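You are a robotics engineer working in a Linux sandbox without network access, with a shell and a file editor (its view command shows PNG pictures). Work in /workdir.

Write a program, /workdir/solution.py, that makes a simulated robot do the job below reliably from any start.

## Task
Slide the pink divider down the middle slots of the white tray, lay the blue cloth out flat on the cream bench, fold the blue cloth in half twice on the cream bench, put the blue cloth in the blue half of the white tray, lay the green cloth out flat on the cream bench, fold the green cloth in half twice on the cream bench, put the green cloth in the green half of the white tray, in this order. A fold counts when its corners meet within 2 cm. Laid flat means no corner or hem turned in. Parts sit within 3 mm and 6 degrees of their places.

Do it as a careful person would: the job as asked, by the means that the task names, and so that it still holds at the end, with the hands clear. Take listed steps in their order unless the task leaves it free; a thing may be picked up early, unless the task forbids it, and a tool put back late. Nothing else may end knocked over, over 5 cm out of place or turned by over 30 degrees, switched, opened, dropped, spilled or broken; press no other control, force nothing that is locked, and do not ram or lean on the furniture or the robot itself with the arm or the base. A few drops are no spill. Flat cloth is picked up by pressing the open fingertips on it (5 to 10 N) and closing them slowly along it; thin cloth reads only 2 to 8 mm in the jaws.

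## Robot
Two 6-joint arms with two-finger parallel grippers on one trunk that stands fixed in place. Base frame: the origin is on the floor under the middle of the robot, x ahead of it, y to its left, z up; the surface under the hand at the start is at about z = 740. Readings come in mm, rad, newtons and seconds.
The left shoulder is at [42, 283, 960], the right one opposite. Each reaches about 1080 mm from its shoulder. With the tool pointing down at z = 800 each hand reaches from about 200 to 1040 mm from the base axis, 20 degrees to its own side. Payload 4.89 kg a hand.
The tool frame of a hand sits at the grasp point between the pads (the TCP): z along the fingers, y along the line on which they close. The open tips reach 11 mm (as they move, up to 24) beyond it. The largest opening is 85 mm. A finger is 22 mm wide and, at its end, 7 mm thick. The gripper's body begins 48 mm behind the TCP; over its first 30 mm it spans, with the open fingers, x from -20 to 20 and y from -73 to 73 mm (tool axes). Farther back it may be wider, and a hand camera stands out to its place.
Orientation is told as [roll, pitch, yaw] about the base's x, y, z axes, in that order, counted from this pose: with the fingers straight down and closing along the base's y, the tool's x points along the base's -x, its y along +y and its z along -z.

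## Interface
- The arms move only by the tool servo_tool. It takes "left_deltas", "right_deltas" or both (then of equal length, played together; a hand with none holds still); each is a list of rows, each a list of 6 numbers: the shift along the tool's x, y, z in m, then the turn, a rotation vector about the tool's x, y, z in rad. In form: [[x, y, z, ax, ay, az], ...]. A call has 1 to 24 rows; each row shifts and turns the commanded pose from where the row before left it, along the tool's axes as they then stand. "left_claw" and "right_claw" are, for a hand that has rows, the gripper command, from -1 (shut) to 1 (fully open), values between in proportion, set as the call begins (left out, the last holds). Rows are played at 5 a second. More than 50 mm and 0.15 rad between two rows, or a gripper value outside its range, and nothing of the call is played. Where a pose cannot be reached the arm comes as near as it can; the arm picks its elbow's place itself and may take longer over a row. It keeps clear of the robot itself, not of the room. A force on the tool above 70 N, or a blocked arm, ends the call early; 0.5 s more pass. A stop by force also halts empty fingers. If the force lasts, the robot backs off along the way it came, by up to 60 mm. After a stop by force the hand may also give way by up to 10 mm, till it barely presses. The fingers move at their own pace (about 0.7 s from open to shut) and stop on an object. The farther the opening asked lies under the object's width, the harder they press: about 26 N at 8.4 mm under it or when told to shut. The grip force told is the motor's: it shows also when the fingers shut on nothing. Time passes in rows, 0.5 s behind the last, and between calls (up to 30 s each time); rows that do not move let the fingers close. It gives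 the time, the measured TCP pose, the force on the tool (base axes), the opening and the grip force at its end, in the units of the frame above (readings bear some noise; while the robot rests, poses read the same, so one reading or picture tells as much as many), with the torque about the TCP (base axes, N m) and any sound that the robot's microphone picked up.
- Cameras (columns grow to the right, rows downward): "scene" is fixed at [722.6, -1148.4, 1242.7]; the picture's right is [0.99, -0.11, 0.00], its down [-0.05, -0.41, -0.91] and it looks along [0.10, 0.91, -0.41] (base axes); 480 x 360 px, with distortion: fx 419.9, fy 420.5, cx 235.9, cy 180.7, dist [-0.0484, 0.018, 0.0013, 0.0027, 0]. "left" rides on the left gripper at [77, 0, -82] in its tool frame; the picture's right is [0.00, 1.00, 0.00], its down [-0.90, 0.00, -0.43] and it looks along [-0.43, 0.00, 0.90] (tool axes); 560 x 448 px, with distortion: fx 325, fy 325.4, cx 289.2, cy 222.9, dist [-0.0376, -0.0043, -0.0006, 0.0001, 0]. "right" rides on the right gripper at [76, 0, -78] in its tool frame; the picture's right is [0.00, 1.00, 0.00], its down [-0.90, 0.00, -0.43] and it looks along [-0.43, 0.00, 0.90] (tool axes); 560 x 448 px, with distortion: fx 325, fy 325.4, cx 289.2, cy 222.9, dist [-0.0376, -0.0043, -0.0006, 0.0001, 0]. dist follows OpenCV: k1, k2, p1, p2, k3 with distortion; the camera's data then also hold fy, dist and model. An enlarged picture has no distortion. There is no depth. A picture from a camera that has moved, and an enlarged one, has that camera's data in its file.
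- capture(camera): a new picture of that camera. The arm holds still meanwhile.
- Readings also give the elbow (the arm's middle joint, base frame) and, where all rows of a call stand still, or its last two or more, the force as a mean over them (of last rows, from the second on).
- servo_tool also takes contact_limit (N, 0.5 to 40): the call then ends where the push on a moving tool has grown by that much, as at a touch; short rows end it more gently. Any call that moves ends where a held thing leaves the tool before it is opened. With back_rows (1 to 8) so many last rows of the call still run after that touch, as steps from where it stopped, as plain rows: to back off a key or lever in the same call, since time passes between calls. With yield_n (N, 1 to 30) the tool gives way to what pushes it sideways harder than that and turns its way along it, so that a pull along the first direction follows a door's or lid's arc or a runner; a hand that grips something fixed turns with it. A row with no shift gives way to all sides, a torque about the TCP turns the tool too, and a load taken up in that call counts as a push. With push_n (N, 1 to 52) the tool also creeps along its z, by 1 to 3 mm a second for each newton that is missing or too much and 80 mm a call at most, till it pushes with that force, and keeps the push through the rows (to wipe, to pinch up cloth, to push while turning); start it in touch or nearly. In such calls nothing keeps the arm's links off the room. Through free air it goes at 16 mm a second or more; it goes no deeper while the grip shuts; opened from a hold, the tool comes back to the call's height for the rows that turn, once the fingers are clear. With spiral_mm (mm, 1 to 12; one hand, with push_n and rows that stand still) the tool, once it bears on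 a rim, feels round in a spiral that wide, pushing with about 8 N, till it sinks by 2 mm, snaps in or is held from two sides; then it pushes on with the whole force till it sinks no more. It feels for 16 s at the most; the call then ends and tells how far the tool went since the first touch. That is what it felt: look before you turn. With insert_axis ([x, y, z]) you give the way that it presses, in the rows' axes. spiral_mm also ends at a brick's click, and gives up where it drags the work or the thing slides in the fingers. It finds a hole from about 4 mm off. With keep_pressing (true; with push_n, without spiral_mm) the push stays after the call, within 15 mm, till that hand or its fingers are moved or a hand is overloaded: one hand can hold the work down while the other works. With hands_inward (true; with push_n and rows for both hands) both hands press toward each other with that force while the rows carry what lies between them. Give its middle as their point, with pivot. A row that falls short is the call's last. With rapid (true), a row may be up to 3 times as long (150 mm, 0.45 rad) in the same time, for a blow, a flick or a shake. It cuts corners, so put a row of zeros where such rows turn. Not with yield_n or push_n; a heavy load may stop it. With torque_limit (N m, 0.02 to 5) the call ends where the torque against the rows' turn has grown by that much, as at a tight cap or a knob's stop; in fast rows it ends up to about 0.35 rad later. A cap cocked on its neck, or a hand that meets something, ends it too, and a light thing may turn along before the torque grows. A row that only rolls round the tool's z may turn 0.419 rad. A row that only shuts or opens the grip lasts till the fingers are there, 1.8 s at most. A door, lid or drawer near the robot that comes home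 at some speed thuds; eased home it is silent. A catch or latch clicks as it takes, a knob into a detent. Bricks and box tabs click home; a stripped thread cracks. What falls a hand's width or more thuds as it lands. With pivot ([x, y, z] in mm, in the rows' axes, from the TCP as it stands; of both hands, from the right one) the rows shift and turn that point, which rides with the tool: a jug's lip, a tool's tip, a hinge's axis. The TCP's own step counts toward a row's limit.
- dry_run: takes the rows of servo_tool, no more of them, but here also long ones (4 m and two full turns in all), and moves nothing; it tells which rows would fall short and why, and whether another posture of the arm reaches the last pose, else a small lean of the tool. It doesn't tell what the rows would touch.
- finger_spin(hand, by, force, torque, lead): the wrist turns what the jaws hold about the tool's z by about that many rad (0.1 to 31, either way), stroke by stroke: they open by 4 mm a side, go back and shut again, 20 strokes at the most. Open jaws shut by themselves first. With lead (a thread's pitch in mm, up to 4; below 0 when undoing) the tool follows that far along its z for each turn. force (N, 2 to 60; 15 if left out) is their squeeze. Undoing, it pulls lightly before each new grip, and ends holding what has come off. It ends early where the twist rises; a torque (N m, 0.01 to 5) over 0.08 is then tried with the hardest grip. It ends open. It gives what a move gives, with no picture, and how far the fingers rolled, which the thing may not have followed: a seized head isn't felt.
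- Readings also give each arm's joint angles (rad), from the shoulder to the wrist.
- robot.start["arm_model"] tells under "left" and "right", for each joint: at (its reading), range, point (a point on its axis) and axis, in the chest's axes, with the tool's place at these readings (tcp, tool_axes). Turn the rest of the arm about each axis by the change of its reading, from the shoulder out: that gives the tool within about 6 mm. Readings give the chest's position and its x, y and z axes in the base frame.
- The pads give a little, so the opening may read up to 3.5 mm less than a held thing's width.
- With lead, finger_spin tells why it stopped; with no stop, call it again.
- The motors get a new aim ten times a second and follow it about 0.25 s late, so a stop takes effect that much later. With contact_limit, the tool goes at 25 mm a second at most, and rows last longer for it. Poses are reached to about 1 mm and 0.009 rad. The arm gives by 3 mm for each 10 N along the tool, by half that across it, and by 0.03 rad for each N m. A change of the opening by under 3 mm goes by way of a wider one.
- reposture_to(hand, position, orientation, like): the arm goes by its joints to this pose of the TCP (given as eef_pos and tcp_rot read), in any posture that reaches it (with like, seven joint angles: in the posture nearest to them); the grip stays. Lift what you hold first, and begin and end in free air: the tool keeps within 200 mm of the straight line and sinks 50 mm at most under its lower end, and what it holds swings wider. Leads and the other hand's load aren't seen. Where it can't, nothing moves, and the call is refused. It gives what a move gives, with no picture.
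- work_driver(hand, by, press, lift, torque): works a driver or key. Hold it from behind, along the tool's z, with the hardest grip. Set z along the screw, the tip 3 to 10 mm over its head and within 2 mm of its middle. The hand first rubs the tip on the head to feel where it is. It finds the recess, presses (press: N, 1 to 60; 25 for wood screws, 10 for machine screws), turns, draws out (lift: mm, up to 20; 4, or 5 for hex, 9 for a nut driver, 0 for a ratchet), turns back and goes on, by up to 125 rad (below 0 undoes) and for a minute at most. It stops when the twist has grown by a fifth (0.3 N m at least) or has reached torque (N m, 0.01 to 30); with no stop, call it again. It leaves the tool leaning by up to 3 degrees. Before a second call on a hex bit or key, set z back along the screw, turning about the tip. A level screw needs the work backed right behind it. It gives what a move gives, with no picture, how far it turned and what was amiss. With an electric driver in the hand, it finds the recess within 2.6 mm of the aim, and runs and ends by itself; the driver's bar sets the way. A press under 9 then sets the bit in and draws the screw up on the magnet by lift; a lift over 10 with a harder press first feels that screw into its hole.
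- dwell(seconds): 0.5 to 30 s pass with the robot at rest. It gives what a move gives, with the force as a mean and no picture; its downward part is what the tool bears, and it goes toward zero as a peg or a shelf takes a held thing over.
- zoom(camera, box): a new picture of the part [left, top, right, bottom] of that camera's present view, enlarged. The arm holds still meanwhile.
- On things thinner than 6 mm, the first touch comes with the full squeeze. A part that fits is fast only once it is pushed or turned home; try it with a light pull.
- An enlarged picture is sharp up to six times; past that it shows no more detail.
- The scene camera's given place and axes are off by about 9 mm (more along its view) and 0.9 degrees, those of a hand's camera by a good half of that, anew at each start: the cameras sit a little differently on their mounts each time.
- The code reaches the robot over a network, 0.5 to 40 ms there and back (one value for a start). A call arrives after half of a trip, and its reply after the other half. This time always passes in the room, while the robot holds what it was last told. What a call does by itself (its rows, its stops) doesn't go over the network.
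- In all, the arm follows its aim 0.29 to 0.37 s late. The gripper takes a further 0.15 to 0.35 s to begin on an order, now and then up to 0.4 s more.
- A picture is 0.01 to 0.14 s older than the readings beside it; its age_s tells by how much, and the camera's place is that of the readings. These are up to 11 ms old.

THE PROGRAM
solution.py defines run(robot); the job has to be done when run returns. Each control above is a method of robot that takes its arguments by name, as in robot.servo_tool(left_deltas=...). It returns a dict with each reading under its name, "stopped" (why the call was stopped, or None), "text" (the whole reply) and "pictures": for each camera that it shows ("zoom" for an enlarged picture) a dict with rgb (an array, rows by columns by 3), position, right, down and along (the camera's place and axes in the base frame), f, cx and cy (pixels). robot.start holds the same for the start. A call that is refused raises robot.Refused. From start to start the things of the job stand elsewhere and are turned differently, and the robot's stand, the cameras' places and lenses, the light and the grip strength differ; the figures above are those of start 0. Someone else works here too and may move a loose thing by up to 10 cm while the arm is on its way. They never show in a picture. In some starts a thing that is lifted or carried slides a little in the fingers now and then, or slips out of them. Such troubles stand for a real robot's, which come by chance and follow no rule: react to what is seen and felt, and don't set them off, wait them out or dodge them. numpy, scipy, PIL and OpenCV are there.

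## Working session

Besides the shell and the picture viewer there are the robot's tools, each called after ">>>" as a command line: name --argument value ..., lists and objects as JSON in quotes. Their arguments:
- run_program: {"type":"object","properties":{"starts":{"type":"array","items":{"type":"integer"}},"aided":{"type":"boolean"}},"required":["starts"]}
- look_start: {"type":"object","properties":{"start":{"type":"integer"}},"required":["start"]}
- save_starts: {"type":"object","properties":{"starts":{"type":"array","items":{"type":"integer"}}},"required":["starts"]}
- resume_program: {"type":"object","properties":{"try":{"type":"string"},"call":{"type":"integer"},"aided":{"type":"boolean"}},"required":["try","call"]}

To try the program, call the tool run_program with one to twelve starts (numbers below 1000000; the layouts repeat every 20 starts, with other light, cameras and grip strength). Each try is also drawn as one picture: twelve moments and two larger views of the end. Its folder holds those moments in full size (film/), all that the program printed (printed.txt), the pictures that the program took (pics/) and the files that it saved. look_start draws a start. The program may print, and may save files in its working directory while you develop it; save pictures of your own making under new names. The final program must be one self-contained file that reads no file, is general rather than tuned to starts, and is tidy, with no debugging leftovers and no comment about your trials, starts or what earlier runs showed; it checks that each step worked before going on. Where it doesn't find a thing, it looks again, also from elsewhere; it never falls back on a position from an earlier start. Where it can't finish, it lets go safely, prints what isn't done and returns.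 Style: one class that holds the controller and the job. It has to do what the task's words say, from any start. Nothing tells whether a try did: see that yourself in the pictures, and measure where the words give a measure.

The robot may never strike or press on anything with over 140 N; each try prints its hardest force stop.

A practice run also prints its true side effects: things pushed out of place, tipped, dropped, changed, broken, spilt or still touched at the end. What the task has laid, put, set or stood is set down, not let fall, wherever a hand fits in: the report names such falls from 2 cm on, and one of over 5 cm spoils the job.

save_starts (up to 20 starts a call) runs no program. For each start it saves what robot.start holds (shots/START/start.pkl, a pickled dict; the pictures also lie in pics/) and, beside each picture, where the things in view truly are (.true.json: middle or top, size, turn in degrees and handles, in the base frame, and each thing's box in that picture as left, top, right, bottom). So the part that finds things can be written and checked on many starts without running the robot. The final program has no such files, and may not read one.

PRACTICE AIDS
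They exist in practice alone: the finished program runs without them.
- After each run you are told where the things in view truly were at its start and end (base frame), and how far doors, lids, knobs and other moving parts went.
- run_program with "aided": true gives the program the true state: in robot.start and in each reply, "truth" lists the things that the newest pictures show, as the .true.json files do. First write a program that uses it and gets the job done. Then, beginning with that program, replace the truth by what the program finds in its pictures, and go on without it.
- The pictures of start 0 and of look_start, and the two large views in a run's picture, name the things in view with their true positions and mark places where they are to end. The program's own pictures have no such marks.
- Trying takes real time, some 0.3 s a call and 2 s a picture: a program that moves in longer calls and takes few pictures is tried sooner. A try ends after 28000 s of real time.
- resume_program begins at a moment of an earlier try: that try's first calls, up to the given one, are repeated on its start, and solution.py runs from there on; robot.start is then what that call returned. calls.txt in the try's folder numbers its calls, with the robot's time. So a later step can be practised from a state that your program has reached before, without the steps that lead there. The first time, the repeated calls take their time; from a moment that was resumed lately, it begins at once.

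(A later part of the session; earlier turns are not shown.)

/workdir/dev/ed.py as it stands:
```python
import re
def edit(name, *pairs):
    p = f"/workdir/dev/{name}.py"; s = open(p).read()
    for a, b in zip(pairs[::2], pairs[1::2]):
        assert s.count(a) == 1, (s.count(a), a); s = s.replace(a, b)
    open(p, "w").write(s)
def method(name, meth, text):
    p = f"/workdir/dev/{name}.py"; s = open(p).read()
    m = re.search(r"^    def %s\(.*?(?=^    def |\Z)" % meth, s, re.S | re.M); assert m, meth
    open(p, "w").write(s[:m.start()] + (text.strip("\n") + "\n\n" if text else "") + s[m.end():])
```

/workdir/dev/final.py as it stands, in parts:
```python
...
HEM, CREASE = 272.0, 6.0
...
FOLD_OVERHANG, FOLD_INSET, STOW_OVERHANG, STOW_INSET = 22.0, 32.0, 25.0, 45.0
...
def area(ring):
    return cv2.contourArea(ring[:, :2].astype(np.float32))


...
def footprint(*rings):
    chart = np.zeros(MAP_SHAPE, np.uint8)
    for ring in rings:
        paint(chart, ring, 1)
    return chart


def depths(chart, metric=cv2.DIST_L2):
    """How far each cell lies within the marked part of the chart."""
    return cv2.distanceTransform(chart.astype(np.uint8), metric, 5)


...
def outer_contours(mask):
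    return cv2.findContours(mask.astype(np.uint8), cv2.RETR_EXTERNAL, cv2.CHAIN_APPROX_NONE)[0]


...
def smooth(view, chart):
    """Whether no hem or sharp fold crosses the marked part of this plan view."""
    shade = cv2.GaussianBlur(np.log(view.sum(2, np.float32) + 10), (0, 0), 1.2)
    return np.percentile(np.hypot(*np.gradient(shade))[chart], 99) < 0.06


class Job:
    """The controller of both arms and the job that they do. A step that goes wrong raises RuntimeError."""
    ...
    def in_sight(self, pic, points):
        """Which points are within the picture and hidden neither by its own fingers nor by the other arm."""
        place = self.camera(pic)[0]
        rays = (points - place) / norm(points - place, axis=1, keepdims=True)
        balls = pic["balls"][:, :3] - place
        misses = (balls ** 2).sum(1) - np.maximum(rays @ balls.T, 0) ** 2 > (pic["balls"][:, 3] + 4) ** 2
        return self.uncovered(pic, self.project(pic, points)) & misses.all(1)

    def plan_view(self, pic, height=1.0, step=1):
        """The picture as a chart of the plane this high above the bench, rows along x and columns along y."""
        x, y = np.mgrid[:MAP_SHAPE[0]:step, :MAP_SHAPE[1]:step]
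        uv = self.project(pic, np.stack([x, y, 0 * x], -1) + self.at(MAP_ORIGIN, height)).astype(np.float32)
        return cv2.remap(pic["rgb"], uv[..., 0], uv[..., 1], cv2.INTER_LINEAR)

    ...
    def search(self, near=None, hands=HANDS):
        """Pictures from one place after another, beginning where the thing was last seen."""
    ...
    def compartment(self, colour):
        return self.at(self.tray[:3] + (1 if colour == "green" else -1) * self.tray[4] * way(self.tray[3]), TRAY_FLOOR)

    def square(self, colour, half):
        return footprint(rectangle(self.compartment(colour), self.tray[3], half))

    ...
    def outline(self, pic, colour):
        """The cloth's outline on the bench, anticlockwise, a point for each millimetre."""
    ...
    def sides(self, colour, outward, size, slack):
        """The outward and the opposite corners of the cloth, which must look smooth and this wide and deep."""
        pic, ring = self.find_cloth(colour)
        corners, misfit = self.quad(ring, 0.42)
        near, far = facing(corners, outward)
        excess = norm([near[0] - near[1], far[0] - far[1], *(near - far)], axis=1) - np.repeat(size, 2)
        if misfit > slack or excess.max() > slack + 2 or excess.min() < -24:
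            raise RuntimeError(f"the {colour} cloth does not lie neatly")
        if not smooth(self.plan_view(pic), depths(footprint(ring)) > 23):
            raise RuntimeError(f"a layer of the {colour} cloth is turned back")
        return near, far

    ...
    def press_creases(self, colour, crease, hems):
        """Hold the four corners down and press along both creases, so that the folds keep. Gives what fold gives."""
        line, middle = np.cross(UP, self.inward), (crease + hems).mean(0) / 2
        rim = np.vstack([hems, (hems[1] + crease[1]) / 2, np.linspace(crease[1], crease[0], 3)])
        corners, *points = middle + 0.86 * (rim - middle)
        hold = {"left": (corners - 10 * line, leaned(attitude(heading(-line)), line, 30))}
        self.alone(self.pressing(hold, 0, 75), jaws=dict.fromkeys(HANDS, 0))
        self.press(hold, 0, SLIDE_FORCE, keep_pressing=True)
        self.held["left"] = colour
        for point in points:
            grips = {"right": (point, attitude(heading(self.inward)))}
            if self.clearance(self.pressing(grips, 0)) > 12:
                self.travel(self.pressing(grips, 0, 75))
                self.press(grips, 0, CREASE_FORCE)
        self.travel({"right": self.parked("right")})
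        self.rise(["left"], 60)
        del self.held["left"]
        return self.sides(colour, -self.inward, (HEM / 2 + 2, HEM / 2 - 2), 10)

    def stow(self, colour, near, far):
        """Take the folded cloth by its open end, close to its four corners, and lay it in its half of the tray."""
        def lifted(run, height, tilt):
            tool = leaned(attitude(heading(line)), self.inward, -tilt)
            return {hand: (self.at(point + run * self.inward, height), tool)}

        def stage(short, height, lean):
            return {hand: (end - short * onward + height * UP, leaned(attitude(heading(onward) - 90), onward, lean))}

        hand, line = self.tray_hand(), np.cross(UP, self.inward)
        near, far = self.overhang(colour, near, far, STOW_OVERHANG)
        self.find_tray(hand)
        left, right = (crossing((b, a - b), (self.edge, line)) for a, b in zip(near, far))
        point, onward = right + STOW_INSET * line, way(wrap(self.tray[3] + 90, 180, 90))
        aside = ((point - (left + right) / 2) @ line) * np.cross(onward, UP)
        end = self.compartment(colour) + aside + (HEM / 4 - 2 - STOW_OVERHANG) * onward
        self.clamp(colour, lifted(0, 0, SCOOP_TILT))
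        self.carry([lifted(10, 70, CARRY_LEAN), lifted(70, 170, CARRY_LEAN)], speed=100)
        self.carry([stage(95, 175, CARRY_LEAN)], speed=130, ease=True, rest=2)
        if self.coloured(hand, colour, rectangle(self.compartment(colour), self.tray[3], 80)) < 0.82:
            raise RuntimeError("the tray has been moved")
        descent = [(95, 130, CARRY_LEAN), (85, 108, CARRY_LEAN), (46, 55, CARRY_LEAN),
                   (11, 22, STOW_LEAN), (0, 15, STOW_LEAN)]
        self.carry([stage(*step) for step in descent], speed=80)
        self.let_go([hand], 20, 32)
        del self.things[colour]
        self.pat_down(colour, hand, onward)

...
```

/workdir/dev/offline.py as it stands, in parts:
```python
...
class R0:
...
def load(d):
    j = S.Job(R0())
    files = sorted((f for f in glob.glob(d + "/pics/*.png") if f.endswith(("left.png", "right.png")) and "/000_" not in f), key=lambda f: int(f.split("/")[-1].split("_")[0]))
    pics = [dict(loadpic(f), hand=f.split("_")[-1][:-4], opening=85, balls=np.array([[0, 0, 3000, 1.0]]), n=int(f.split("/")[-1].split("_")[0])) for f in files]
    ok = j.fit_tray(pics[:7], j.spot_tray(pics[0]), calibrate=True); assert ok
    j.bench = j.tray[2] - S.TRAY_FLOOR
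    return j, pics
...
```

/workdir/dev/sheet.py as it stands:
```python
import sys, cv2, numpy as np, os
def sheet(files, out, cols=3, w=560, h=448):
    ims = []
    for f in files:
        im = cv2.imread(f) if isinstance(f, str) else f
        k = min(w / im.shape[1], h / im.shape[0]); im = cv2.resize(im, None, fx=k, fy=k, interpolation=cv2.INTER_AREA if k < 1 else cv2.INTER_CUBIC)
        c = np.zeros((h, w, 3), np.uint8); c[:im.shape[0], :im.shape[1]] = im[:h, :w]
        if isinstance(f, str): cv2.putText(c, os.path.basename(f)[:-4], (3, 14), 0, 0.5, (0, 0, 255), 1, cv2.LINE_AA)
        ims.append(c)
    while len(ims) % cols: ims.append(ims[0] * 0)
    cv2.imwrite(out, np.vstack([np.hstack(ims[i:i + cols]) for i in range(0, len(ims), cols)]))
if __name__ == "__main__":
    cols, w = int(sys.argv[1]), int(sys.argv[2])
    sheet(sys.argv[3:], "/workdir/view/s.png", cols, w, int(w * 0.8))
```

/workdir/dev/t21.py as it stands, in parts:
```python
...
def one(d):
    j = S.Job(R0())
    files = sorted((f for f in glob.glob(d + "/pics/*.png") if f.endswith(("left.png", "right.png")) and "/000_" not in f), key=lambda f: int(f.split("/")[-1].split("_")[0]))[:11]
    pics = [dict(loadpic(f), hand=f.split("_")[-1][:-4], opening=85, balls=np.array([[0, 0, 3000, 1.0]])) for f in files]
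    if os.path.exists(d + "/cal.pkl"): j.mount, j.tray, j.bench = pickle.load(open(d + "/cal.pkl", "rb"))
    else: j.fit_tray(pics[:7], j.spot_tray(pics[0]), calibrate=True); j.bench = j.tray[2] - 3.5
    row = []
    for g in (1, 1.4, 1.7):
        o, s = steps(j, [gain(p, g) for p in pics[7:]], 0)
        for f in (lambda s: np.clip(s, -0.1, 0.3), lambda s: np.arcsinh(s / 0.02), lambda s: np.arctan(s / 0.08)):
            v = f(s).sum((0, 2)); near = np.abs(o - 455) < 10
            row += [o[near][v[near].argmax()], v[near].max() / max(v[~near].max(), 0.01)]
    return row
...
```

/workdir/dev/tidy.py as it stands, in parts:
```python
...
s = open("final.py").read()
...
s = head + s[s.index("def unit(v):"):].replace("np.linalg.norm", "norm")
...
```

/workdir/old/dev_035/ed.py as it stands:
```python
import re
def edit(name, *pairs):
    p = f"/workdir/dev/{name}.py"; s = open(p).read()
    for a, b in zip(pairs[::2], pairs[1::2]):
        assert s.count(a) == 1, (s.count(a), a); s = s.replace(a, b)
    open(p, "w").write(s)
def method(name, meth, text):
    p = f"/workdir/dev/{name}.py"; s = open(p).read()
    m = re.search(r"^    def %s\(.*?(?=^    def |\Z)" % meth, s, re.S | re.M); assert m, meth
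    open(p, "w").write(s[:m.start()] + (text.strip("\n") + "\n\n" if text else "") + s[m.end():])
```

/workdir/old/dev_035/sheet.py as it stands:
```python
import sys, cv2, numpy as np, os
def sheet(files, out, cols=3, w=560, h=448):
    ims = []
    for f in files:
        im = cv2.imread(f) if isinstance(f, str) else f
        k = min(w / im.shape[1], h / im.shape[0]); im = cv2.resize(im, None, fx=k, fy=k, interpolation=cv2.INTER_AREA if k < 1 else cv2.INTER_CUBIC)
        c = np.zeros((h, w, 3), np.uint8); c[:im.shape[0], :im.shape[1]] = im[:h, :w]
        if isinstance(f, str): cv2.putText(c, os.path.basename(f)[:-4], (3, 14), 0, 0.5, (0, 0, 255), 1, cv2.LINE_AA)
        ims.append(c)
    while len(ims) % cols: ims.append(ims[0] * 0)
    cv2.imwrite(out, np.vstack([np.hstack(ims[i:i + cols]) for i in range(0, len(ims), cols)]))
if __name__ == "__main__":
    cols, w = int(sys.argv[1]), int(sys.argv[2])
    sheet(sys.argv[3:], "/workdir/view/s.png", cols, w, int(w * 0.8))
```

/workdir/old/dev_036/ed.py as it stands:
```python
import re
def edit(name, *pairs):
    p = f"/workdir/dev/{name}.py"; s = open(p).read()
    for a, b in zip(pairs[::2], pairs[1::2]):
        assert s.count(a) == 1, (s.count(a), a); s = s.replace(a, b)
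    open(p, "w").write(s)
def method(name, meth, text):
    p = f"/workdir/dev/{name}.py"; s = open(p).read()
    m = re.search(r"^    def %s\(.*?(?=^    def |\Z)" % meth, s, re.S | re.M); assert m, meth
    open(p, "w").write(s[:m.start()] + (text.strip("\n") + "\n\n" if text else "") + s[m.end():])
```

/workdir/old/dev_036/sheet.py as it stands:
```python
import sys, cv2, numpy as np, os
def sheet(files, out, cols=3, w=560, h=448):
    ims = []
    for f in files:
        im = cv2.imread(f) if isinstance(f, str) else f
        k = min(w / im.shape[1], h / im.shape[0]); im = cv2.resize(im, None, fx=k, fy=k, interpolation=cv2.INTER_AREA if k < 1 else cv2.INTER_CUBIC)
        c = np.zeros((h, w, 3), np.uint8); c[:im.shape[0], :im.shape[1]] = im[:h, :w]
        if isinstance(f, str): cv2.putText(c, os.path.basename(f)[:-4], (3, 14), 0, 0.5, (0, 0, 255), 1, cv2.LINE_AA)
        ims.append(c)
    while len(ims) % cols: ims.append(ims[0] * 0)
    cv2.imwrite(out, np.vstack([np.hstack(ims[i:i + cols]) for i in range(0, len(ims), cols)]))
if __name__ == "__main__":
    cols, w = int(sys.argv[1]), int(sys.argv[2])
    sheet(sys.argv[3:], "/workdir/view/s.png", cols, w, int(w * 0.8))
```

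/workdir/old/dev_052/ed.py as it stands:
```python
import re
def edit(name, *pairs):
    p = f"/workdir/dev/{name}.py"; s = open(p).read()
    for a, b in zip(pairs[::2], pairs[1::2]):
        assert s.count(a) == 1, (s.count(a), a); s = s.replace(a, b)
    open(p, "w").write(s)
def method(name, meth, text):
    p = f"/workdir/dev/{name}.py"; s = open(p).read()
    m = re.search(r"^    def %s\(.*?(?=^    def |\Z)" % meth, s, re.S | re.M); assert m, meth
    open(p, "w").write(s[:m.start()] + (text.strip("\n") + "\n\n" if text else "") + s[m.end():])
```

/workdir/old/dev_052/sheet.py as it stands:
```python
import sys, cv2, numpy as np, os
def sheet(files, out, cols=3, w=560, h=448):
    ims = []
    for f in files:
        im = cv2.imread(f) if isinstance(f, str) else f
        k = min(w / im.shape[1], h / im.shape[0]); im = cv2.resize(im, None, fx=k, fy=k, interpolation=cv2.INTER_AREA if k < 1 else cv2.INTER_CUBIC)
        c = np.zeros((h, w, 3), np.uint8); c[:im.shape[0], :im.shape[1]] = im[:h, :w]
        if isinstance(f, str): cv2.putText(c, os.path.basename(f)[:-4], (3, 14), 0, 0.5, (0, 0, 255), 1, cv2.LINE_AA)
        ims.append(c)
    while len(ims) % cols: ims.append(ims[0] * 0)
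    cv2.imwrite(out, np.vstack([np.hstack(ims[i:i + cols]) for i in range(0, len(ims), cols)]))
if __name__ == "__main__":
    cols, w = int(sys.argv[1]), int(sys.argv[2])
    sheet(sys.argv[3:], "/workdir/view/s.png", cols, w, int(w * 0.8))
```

View /workdir/view/s.png

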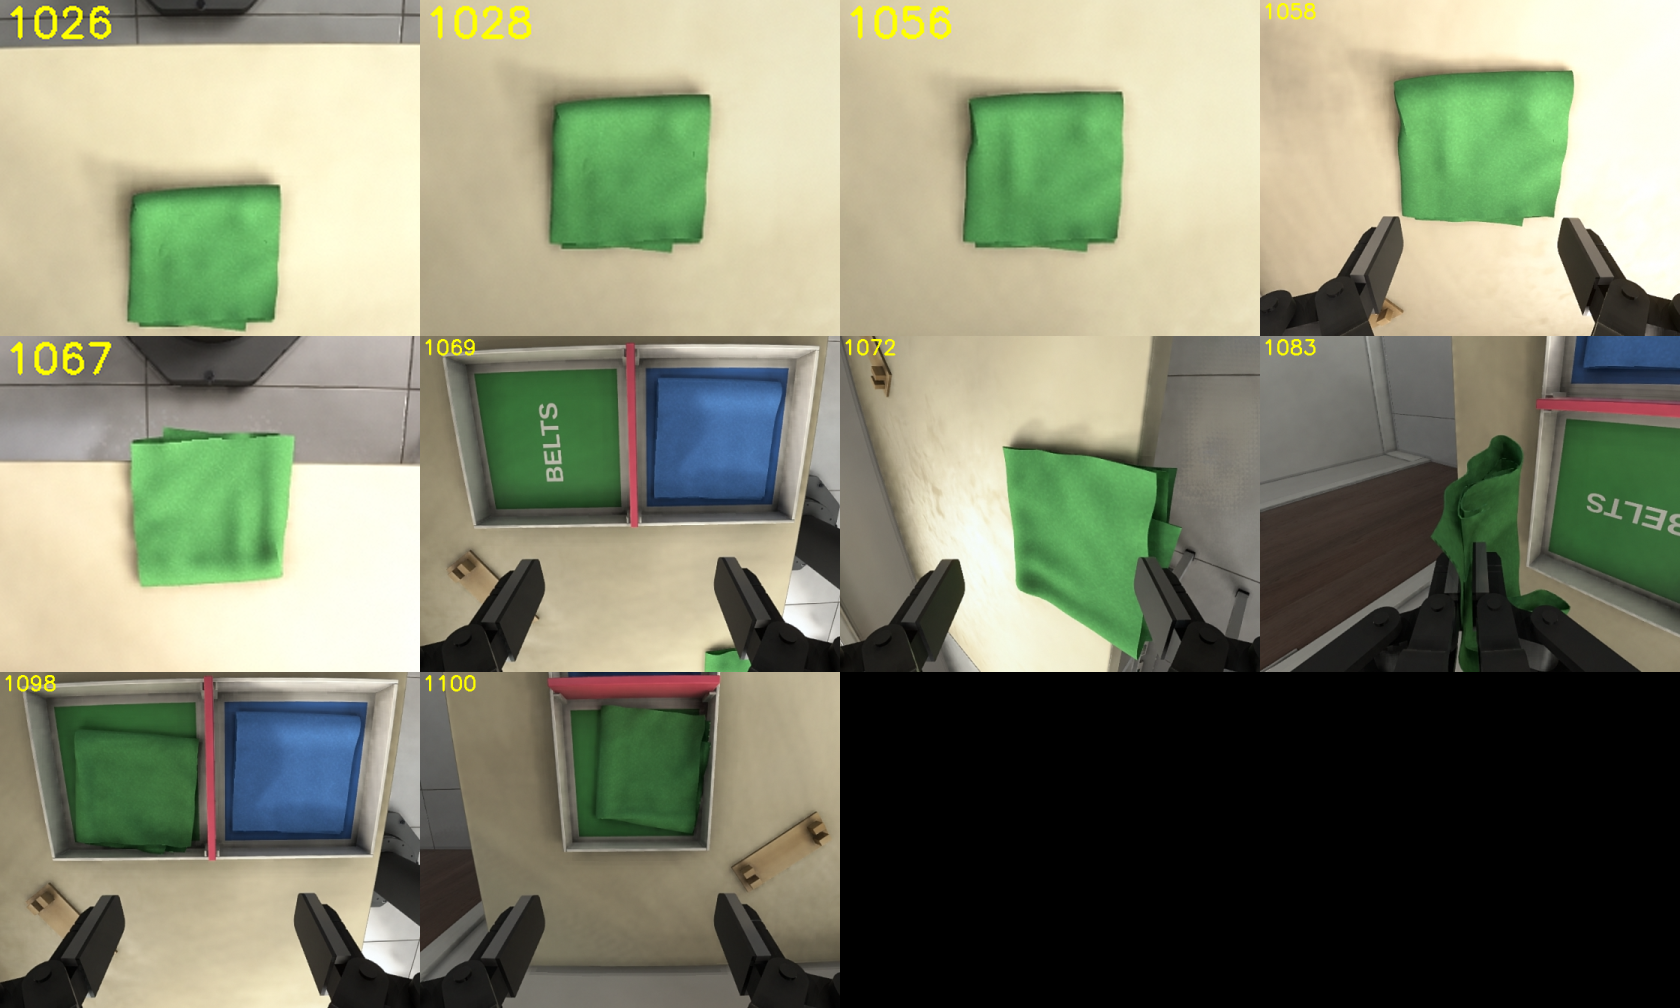

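```bash
cd /workdir/dev; cat > t30.py <<'E'
import glob, re, ast, numpy as np
np.set_printoptions(precision=1, suppress=True, linewidth=200)
rows = []; rows2 = []; ends = []
for f in sorted(glob.glob("../runs/0[5-7]*/log.txt")):
    if f.split("/")[2][:3] not in ("059", "064", "066", "075"): continue
    quad = true = pre = None
    for l in open(f):
        if "*blue" in l: col = "blue"
        if "*green" in l: col = "green"
        if "TRUE look" in l: true = np.array(ast.literal_eval(re.search(r"\[\[.*?\]\]", l).group(0)), float)
        elif "] quad" in l: quad = np.array(re.search(r"quad \[(.*?)\]", l).group(1).split(), float)
        elif "pinched" in l: pre = quad, true
        elif "*seen" in l: ends.append((col, true[:, 1].max(), true[:, 1].mean(), true[:, 0].min()))
        elif "*m1" in l and pre:
            q, t = pre; pre = None
            near = np.argsort(t[:, 0])[:2]; far = np.argsort(t[:, 0])[2:]
            near = near[np.argsort(-t[near, 1])]; far = far[np.argsort(-t[far, 1])]
            for k in range(2):
                d = true[near[k]] - true[far[k]]
                rows.append((q[2 + k], np.linalg.norm(t[near[k]] - t[far[k]]), t[near[k], 2] - 741, t[near[k], 0], t[far[k], 0], d[0], d[1], d[2], q[3 - k], int(f.split("/")[2].split("start")[1])))
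R = np.array(rows); print(len(R)); R = R[np.argsort(R[:, 0])]
print("seen, true len, droop, nearx, farx, dx dy dz, other"); print(R[:22]); print(R[-8:])
ok = R[:, 7] < 4
for lo, hi in ((240, 258), (258, 261), (261, 264), (264, 267), (267, 270), (270, 290)):
    m = ok & (R[:, 0] >= lo) & (R[:, 0] < hi); print(lo, hi, m.sum(), R[m, 5].mean().round(1), R[m, 5].std().round(1))
print(R[np.argsort(R[:, 5])][:12])
for c in ("blue", "green"):
    E = np.array([e[1:] for e in ends if e[0] == c]); print(c, len(E), np.percentile(E, [0, 10, 50, 90, 100], axis=0).T)
E
python3 t30.py
```

```text
188
seen, true len, droop, nearx, farx, dx dy dz, other
[[ 252.7  261.6  -16.   446.   707.   -18.    17.    14.   260.4  251. ]
 [ 254.1  262.4  -12.   441.   703.    -8.    -1.     4.   263.6  236. ]
 [ 254.4   70.2    0.   809.   855.   -46.   -53.     0.   272.1  318. ]
 [ 255.2  266.3  -11.   436.   702.    -4.     4.     0.   264.2  320. ]
 [ 255.4  266.3  -12.   433.   699.     1.     0.     0.   264.3 1003. ]
 [ 255.9  267.1   -4.   435.   702.     0.    -3.     0.   262.6  320. ]
 [ 256.2  262.4  -13.   439.   701.     5.     0.     4.   269.8  248. ]
 [ 256.5  261.3   -6.   445.   706.    -4.     1.    11.   271.2  243. ]
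 [ 256.7  265.1   -4.   435.   700.     3.    -4.     1.   273.3  255. ]
 [ 257.1  256.6  -17.   448.   704.   -19.    14.    11.   260.5  245. ]
 [ 257.7  268.1   -4.   433.   701.     1.    -6.     0.   267.9  252. ]
 [ 257.8  263.     0.   438.   701.   -11.    -5.     0.   269.1  257. ]
 [ 258.6  265.4  -14.   441.   706.    -4.     2.     8.   269.3  258. ]
 [ 258.9  264.4  -13.   438.   702.     4.    -6.     5.   271.2  258. ]
 [ 259.3  269.2  -11.   432.   701.     2.     3.     0.   260.6  254. ]
 [ 259.4  264.5  -14.   436.   700.     4.     2.     1.   267.3  230. ]
 [ 259.5  140.1    1.   541.   669.  -128.    57.     0.   264.5  242. ]
 [ 259.5  267.1   -8.   434.   701.     6.    -1.     0.   263.1  228. ]
 [ 259.6  270.5  -13.   434.   704.     0.     4.     0.   265.7  239. ]
 [ 259.7  271.2  -10.   433.   704.     0.     0.     1.   261.9  229. ]
 [ 259.8  268.2   -9.   436.   704.     1.     0.     1.   264.   254. ]
 [ 259.9  267.2  -11.   441.   708.     2.    -4.     1.   263.6  235. ]]
[[ 272.1  155.9    4.   793.   855.   -62.  -143.     4.   254.4  318. ]
 [ 272.5  272.1   -6.   436.   708.    -2.     3.     1.   265.8 1015. ]
 [ 273.   273.2   -7.   435.   708.     0.     3.     1.   264.2  256. ]
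 [ 273.1  274.1   -7.   437.   711.    -2.     4.     1.   271.7  238. ]
 [ 273.3  277.1   -2.   433.   710.    -9.    -2.     1.   256.7  255. ]
 [ 274.1  275.1   -7.   436.   711.     1.     5.     0.   267.8  240. ]
 [ 275.3  277.1   -1.   433.   710.    -3.    -3.     1.   261.   248. ]
 [ 277.3  278.     1.   433.   711.    -1.     2.     1.   266.7  236. ]]
240 258 7 -8.0 16.1
258 261 23 -7.0 27.7
261 264 37 0.5 8.5
264 267 32 -0.1 9.1
267 270 28 1.9 3.4
270 290 24 -2.4 9.8
[[ 259.5  140.1    1.   541.   669.  -128.    57.     0.   264.5  242. ]
 [ 262.   155.     4.   793.   855.   -62.  -142.     4.   263.2  248. ]
 [ 261.3  155.9    4.   793.   855.   -62.  -143.     4.   260.6  318. ]
 [ 268.7  155.9    4.   793.   855.   -62.  -143.     4.   271.2  242. ]
 [ 272.1  155.9    4.   793.   855.   -62.  -143.     4.   254.4  318. ]
 [ 263.2   70.2    0.   809.   855.   -46.   -53.     0.   262.   248. ]
 [ 260.6   70.2    0.   809.   855.   -46.   -53.     0.   261.3  318. ]
 [ 254.4   70.2    0.   809.   855.   -46.   -53.     0.   272.1  318. ]
 [ 264.5  111.9    0.   538.   584.   -46.   102.     0.   259.5  242. ]
 [ 271.2   70.2    0.   809.   855.   -46.   -53.     0.   268.7  242. ]
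 [ 257.1  256.6  -17.   448.   704.   -19.    14.    11.   260.5  245. ]
 [ 252.7  261.6  -16.   446.   707.   -18.    17.    14.   260.4  251. ]]
blue 47 [[-324.  -317.  -315.  -308.   290. ]
 [-327.2 -321.  -317.8 -311.4  203.2]
 [ 509.   510.   513.   517.   689. ]]
green 50 [[-323.  -318.1 -313.  -307.9  357. ]
 [-343.5 -323.1 -316.8 -312.4  215.5]
 [ 437.   703.8  706.   709.1  793. ]]
```

```bash
cd /workdir/dev; nproc; cat > t31.py <<'E'
from offline import *
import pickle, os
from multiprocessing import Pool
def one(d):
    out = []
    try: j, pics = load(d)
    except Exception as e: return out
    for p in pics[12:]:
        if p["position"][2] < 1190: continue
        v = j.plan_view(p); pv = j.plan_view; j.plan_view = lambda *a: v
        for col in S.COLOURS:
            try: ring = j.outline(p, col)
            except RuntimeError: continue
            a = S.area(ring) / 272 ** 2
            c, m = j.quad(ring, 0.42); sides = np.sort(np.linalg.norm(c - np.roll(c, 1, 0), axis=1))
            if m > 22 or not j.in_sight(p, ring).all(): continue
            kind = next((k for k, s in enumerate(([272] * 4, [132, 132, 274, 274], [134, 134, 138, 138])) if np.abs(sides - s).max() < 24), None)
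            if kind is None: continue
            mid = tuple(((ring.min(0) + ring.max(0))[:2] / 2 - S.MAP_ORIGIN)[::-1].round().tolist())
            out.append(dict(d=d.split("/")[-1], n=p["n"], col=col, kind=kind, m=m, sides=sides, c=c, view=cv2.getRectSubPix(v, (341, 341), mid), mask=cv2.getRectSubPix(S.footprint(ring), (341, 341), mid)))
        j.plan_view = pv
    return out
if __name__ == "__main__":
    ds = [d for r in ("059", "064", "066", "069", "075", "080") for d in sorted(glob.glob(f"/workdir/runs/{r}_*"))]
    with Pool() as P: res = sum(P.map(one, ds, 1), [])
    pickle.dump(res, open("/tmp/quads.pkl", "wb")); print(len(res))
E
time OMP_NUM_THREADS=1 timeout 560 python3 t31.py
```

```text
2
1398
real	4m23.686s
user	7m19.611s
sys	0m46.591s
```

```bash
cd /workdir/dev; cat > t32.py <<'E'
from offline import *
import pickle
Q = pickle.load(open("/tmp/quads.pkl", "rb"))
for q in Q:
    shade = cv2.GaussianBlur(np.log(q["view"].sum(2, np.float32) + 10), (0, 0), 1.2); g = np.hypot(*np.gradient(shade)); ch = S.depths(q["mask"]) > 23
    q["p"] = np.percentile(g[ch], 99)
    q["ext"] = max((2 * cv2.minEnclosingCircle(c)[1] for c in S.outer_contours((g > 0.05) & ch)), default=0)
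ims = []
def tile(q):
    im = q["view"][:, :, ::-1].copy()
    if q["kind"] == 2: im = cv2.resize(im[75:-75, 75:-75], (341, 341))
    cv2.putText(im, f"{q['d'][:3]}_{q['d'][9:]} {q['n']}", (3, 24), 0, 0.9, (0, 0, 255), 2); cv2.putText(im, f"p{q['p']:.3f} e{q['ext']:.0f} m{q['m']:.1f}", (3, 335), 0, 0.9, (0, 0, 255), 2); return im
for k in (1, 2):
    A = [q for q in Q if q["kind"] == k]
    print(k, len(A), np.percentile([[1000 * q["p"], q["ext"], q["m"]] for q in A], [50, 90, 95, 98, 99, 100], axis=0).T)
    ims += [tile(q) for q in sorted(A, key=lambda q: -q["p"])[:8]]
ims += [tile(q) for q in sorted(A, key=lambda q: -q["m"])[:24]]
sheet(ims, "/workdir/view/s.png", 8, 220, 220)
E
python3 t32.py
```

```text
1 439 [[ 11.8  16.6  19.1  26.4  39.6 116.8]
 [  0.    0.    0.    0.   18.5  77.2]
 [  5.2   7.4   8.3  10.9  12.1  13. ]]
2 600 [[ 11.3  15.8  19.3  25.3  66.3 163.5]
 [  0.    0.    0.    0.   18.4  56. ]
 [  3.3   5.2   6.    6.9   7.6  10.3]]
```

View /workdir/view/s.png

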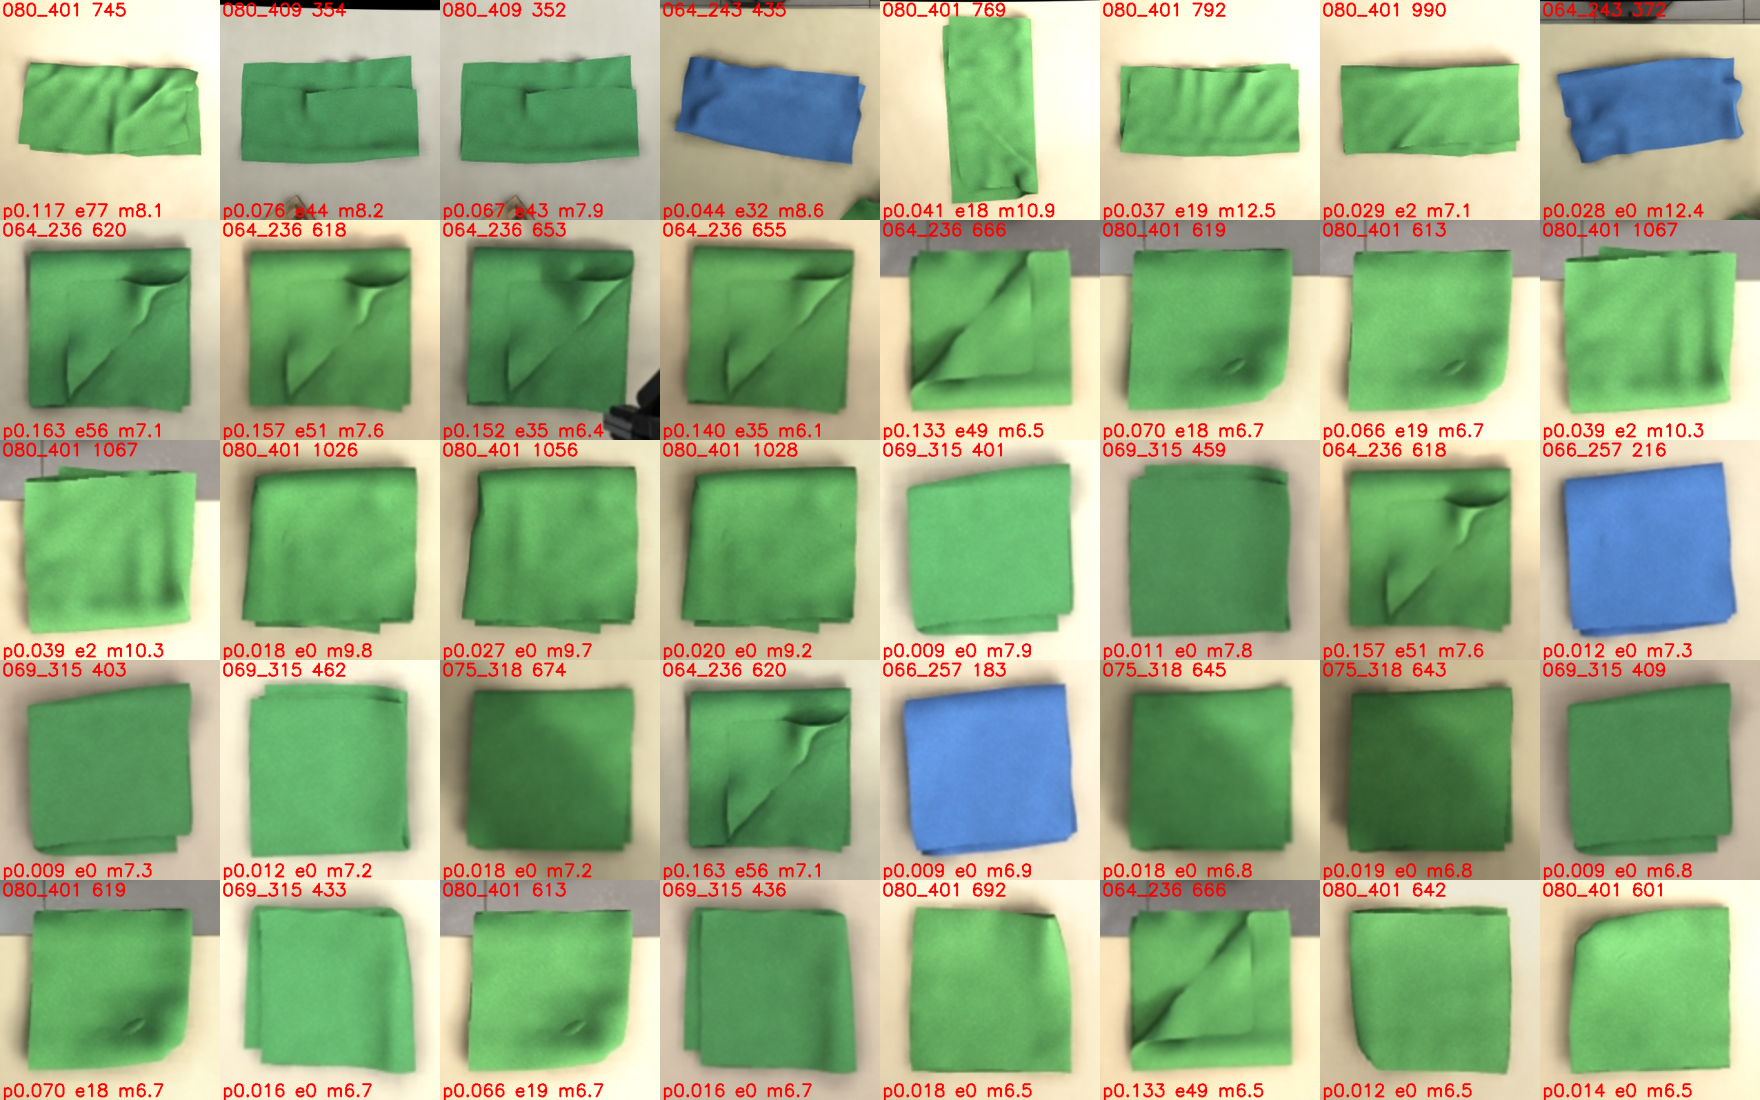

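```bash
cd /workdir/dev; cat > t33.py <<'E'
from offline import *
import pickle, re, os
def meas(j, p, col):
    v = j.plan_view(p, S.TRAY_FLOOR); ch = j.square(col, 45) > 0
    shade = cv2.GaussianBlur(np.log(v.sum(2, np.float32) + 10), (0, 0), 1.2); g = np.hypot(*np.gradient(shade))
    im = cv2.getRectSubPix(v, (200, 200), tuple((j.compartment(col)[:2] - S.MAP_ORIGIN)[::-1].tolist()))[:, :, ::-1].copy()
    return np.percentile(g[ch], 99), max((2 * cv2.minEnclosingCircle(c)[1] for c in S.outer_contours((g > 0.05) & ch)), default=0), im
out = []
for d in [d for r in ("036", "064", "066", "069", "075", "076", "080") for d in sorted(glob.glob(f"/workdir/runs/{r}_*"))]:
    try:
        if os.path.exists(d + "/cal.pkl"):
            j = S.Job(R0()); j.mount, j.tray, j.bench = pickle.load(open(d + "/cal.pkl", "rb"))
        else: j, _ = load(d)
    except Exception as e: print(d, e); continue
    for f in glob.glob(d + "/pics/*_right.png"):
        if "/000_" in f: continue
        p = dict(loadpic(f), hand="right", opening=85)
        for col in S.COLOURS:
            if np.linalg.norm(p["position"] - j.compartment(col) - [0, 0, 326]) < 20:
                out.append((*meas(j, p, col), d.split("/")[-1].replace("start", "")))
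out.sort(key=lambda o: -o[0]); print(len(out)); ims = []
for p, e, im, d in out[:8] + [o for o in out if o[3].startswith("080")]:
    cv2.putText(im, f"{d} {p:.3f} {e:.0f}", (3, 14), 0, 0.5, (0, 255, 255), 1); ims.append(im)
sheet(ims, "/workdir/view/s.png", 8, 220, 220)
E
time python3 t33.py; python3 - <<'E'
import pickle, numpy as np
Q = [q for q in pickle.load(open("/tmp/quads.pkl", "rb")) if q["kind"] == 2]
for q in sorted(Q, key=lambda q: -q["sides"].max())[:22]: print(q["d"], q["n"], q["sides"].round(0), round(q["m"], 1))
E
```

```text
178
069_start315 436 [129. 132. 142. 150.] 6.7
080_start401 1067 [130. 132. 136. 150.] 10.3
080_start401 1056 [133. 133. 133. 149.] 9.7
069_start315 433 [127. 130. 145. 148.] 6.7
080_start401 1028 [131. 132. 140. 148.] 9.2
080_start401 1026 [130. 132. 140. 148.] 9.8
059_start229 550 [129. 130. 140. 146.] 5.8
069_start315 488 [137. 137. 138. 146.] 6.0
069_start315 403 [127. 129. 142. 146.] 7.3
069_start315 409 [128. 129. 143. 146.] 6.8
069_start315 490 [137. 137. 138. 146.] 5.7
069_start315 492 [137. 137. 138. 146.] 5.8
069_start315 485 [137. 138. 138. 145.] 5.9
059_start229 540 [132. 133. 139. 145.] 5.4
069_start315 401 [127. 128. 144. 144.] 7.9
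080_start406 442 [137. 138. 138. 144.] 3.5
080_start406 444 [138. 138. 141. 144.] 4.3
059_start231 420 [136. 138. 141. 144.] 5.4
069_start320 534 [135. 136. 140. 143.] 4.0
069_start312 407 [136. 137. 140. 143.] 4.3
069_start312 405 [136. 137. 139. 143.] 4.3
080_start412 233 [136. 137. 141. 143.] 3.6
real	1m31.574s
user	1m39.425s
sys	0m5.225s
```

View /workdir/view/s.png

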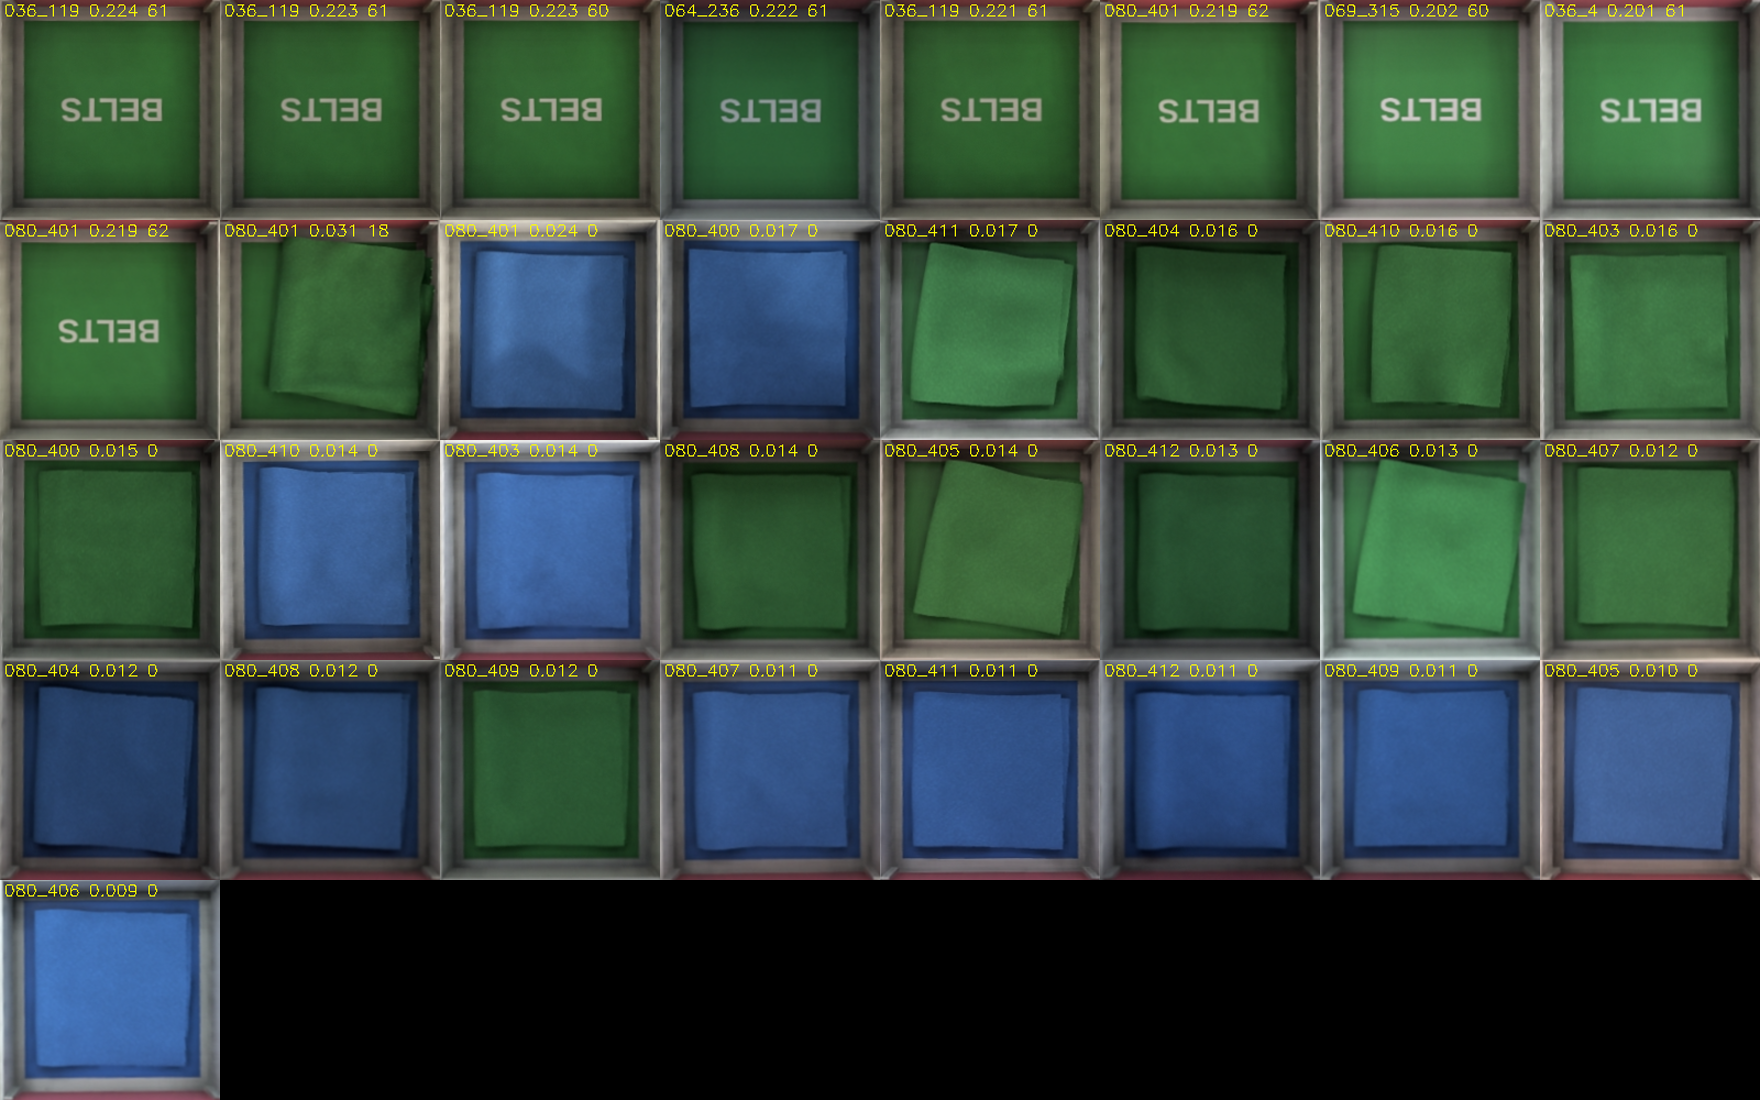

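```bash
cd /workdir/dev; cp final.py ../old/final_080.py; python3 - <<'E'
from ed import *
edit("final", '''    """Whether no hem or sharp fold crosses the marked part of this plan view."""''', '''    """Whether no hem or sharp fold, longer than a fingertip's dent, crosses the marked part of this plan view."""''',
'''    return np.percentile(np.hypot(*np.gradient(shade))[chart], 99) < 0.06
''', '''    sharp = chart & (np.hypot(*np.gradient(shade)) > 0.05)
    return all(2 * cv2.minEnclosingCircle(line)[1] < 27 for line in outer_contours(sharp))
''',
"excess.max() > slack + 2 or", "excess.max() > max(slack, 12) or",
"(HEM / 2 + 2, HEM / 2 - 2), 10)", "(HEM / 2 + 2, HEM / 2 - 2), 8.5)",
"aside = ((point - (left + right) / 2) @ line)", "aside = 0.8 * ((point - (left + right) / 2) @ line)",
"(HEM / 4 - 2 - STOW_OVERHANG) * onward", "(HEM / 4 - 6 - STOW_OVERHANG) * onward")
E
cd ..; cp dev/final.py solution.py; python3 -m py_compile solution.py; awk 'length > 120 {print FILENAME": "FNR}' solution.py; cd dev; python3 - <<'E'
import pickle, final as S
Q = [q for q in pickle.load(open("/tmp/quads.pkl", "rb"))]
print([(q["d"], q["n"], q["kind"]) for q in Q if not S.smooth(q["view"], S.depths(q["mask"]) > 23)])
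E
```

```text
[('064_start236', 618, 2), ('064_start236', 620, 2), ('064_start236', 653, 2), ('064_start236', 655, 2), ('064_start236', 666, 2), ('064_start243', 435, 1), ('080_start401', 745, 1), ('080_start409', 352, 1), ('080_start409', 354, 1)]
```

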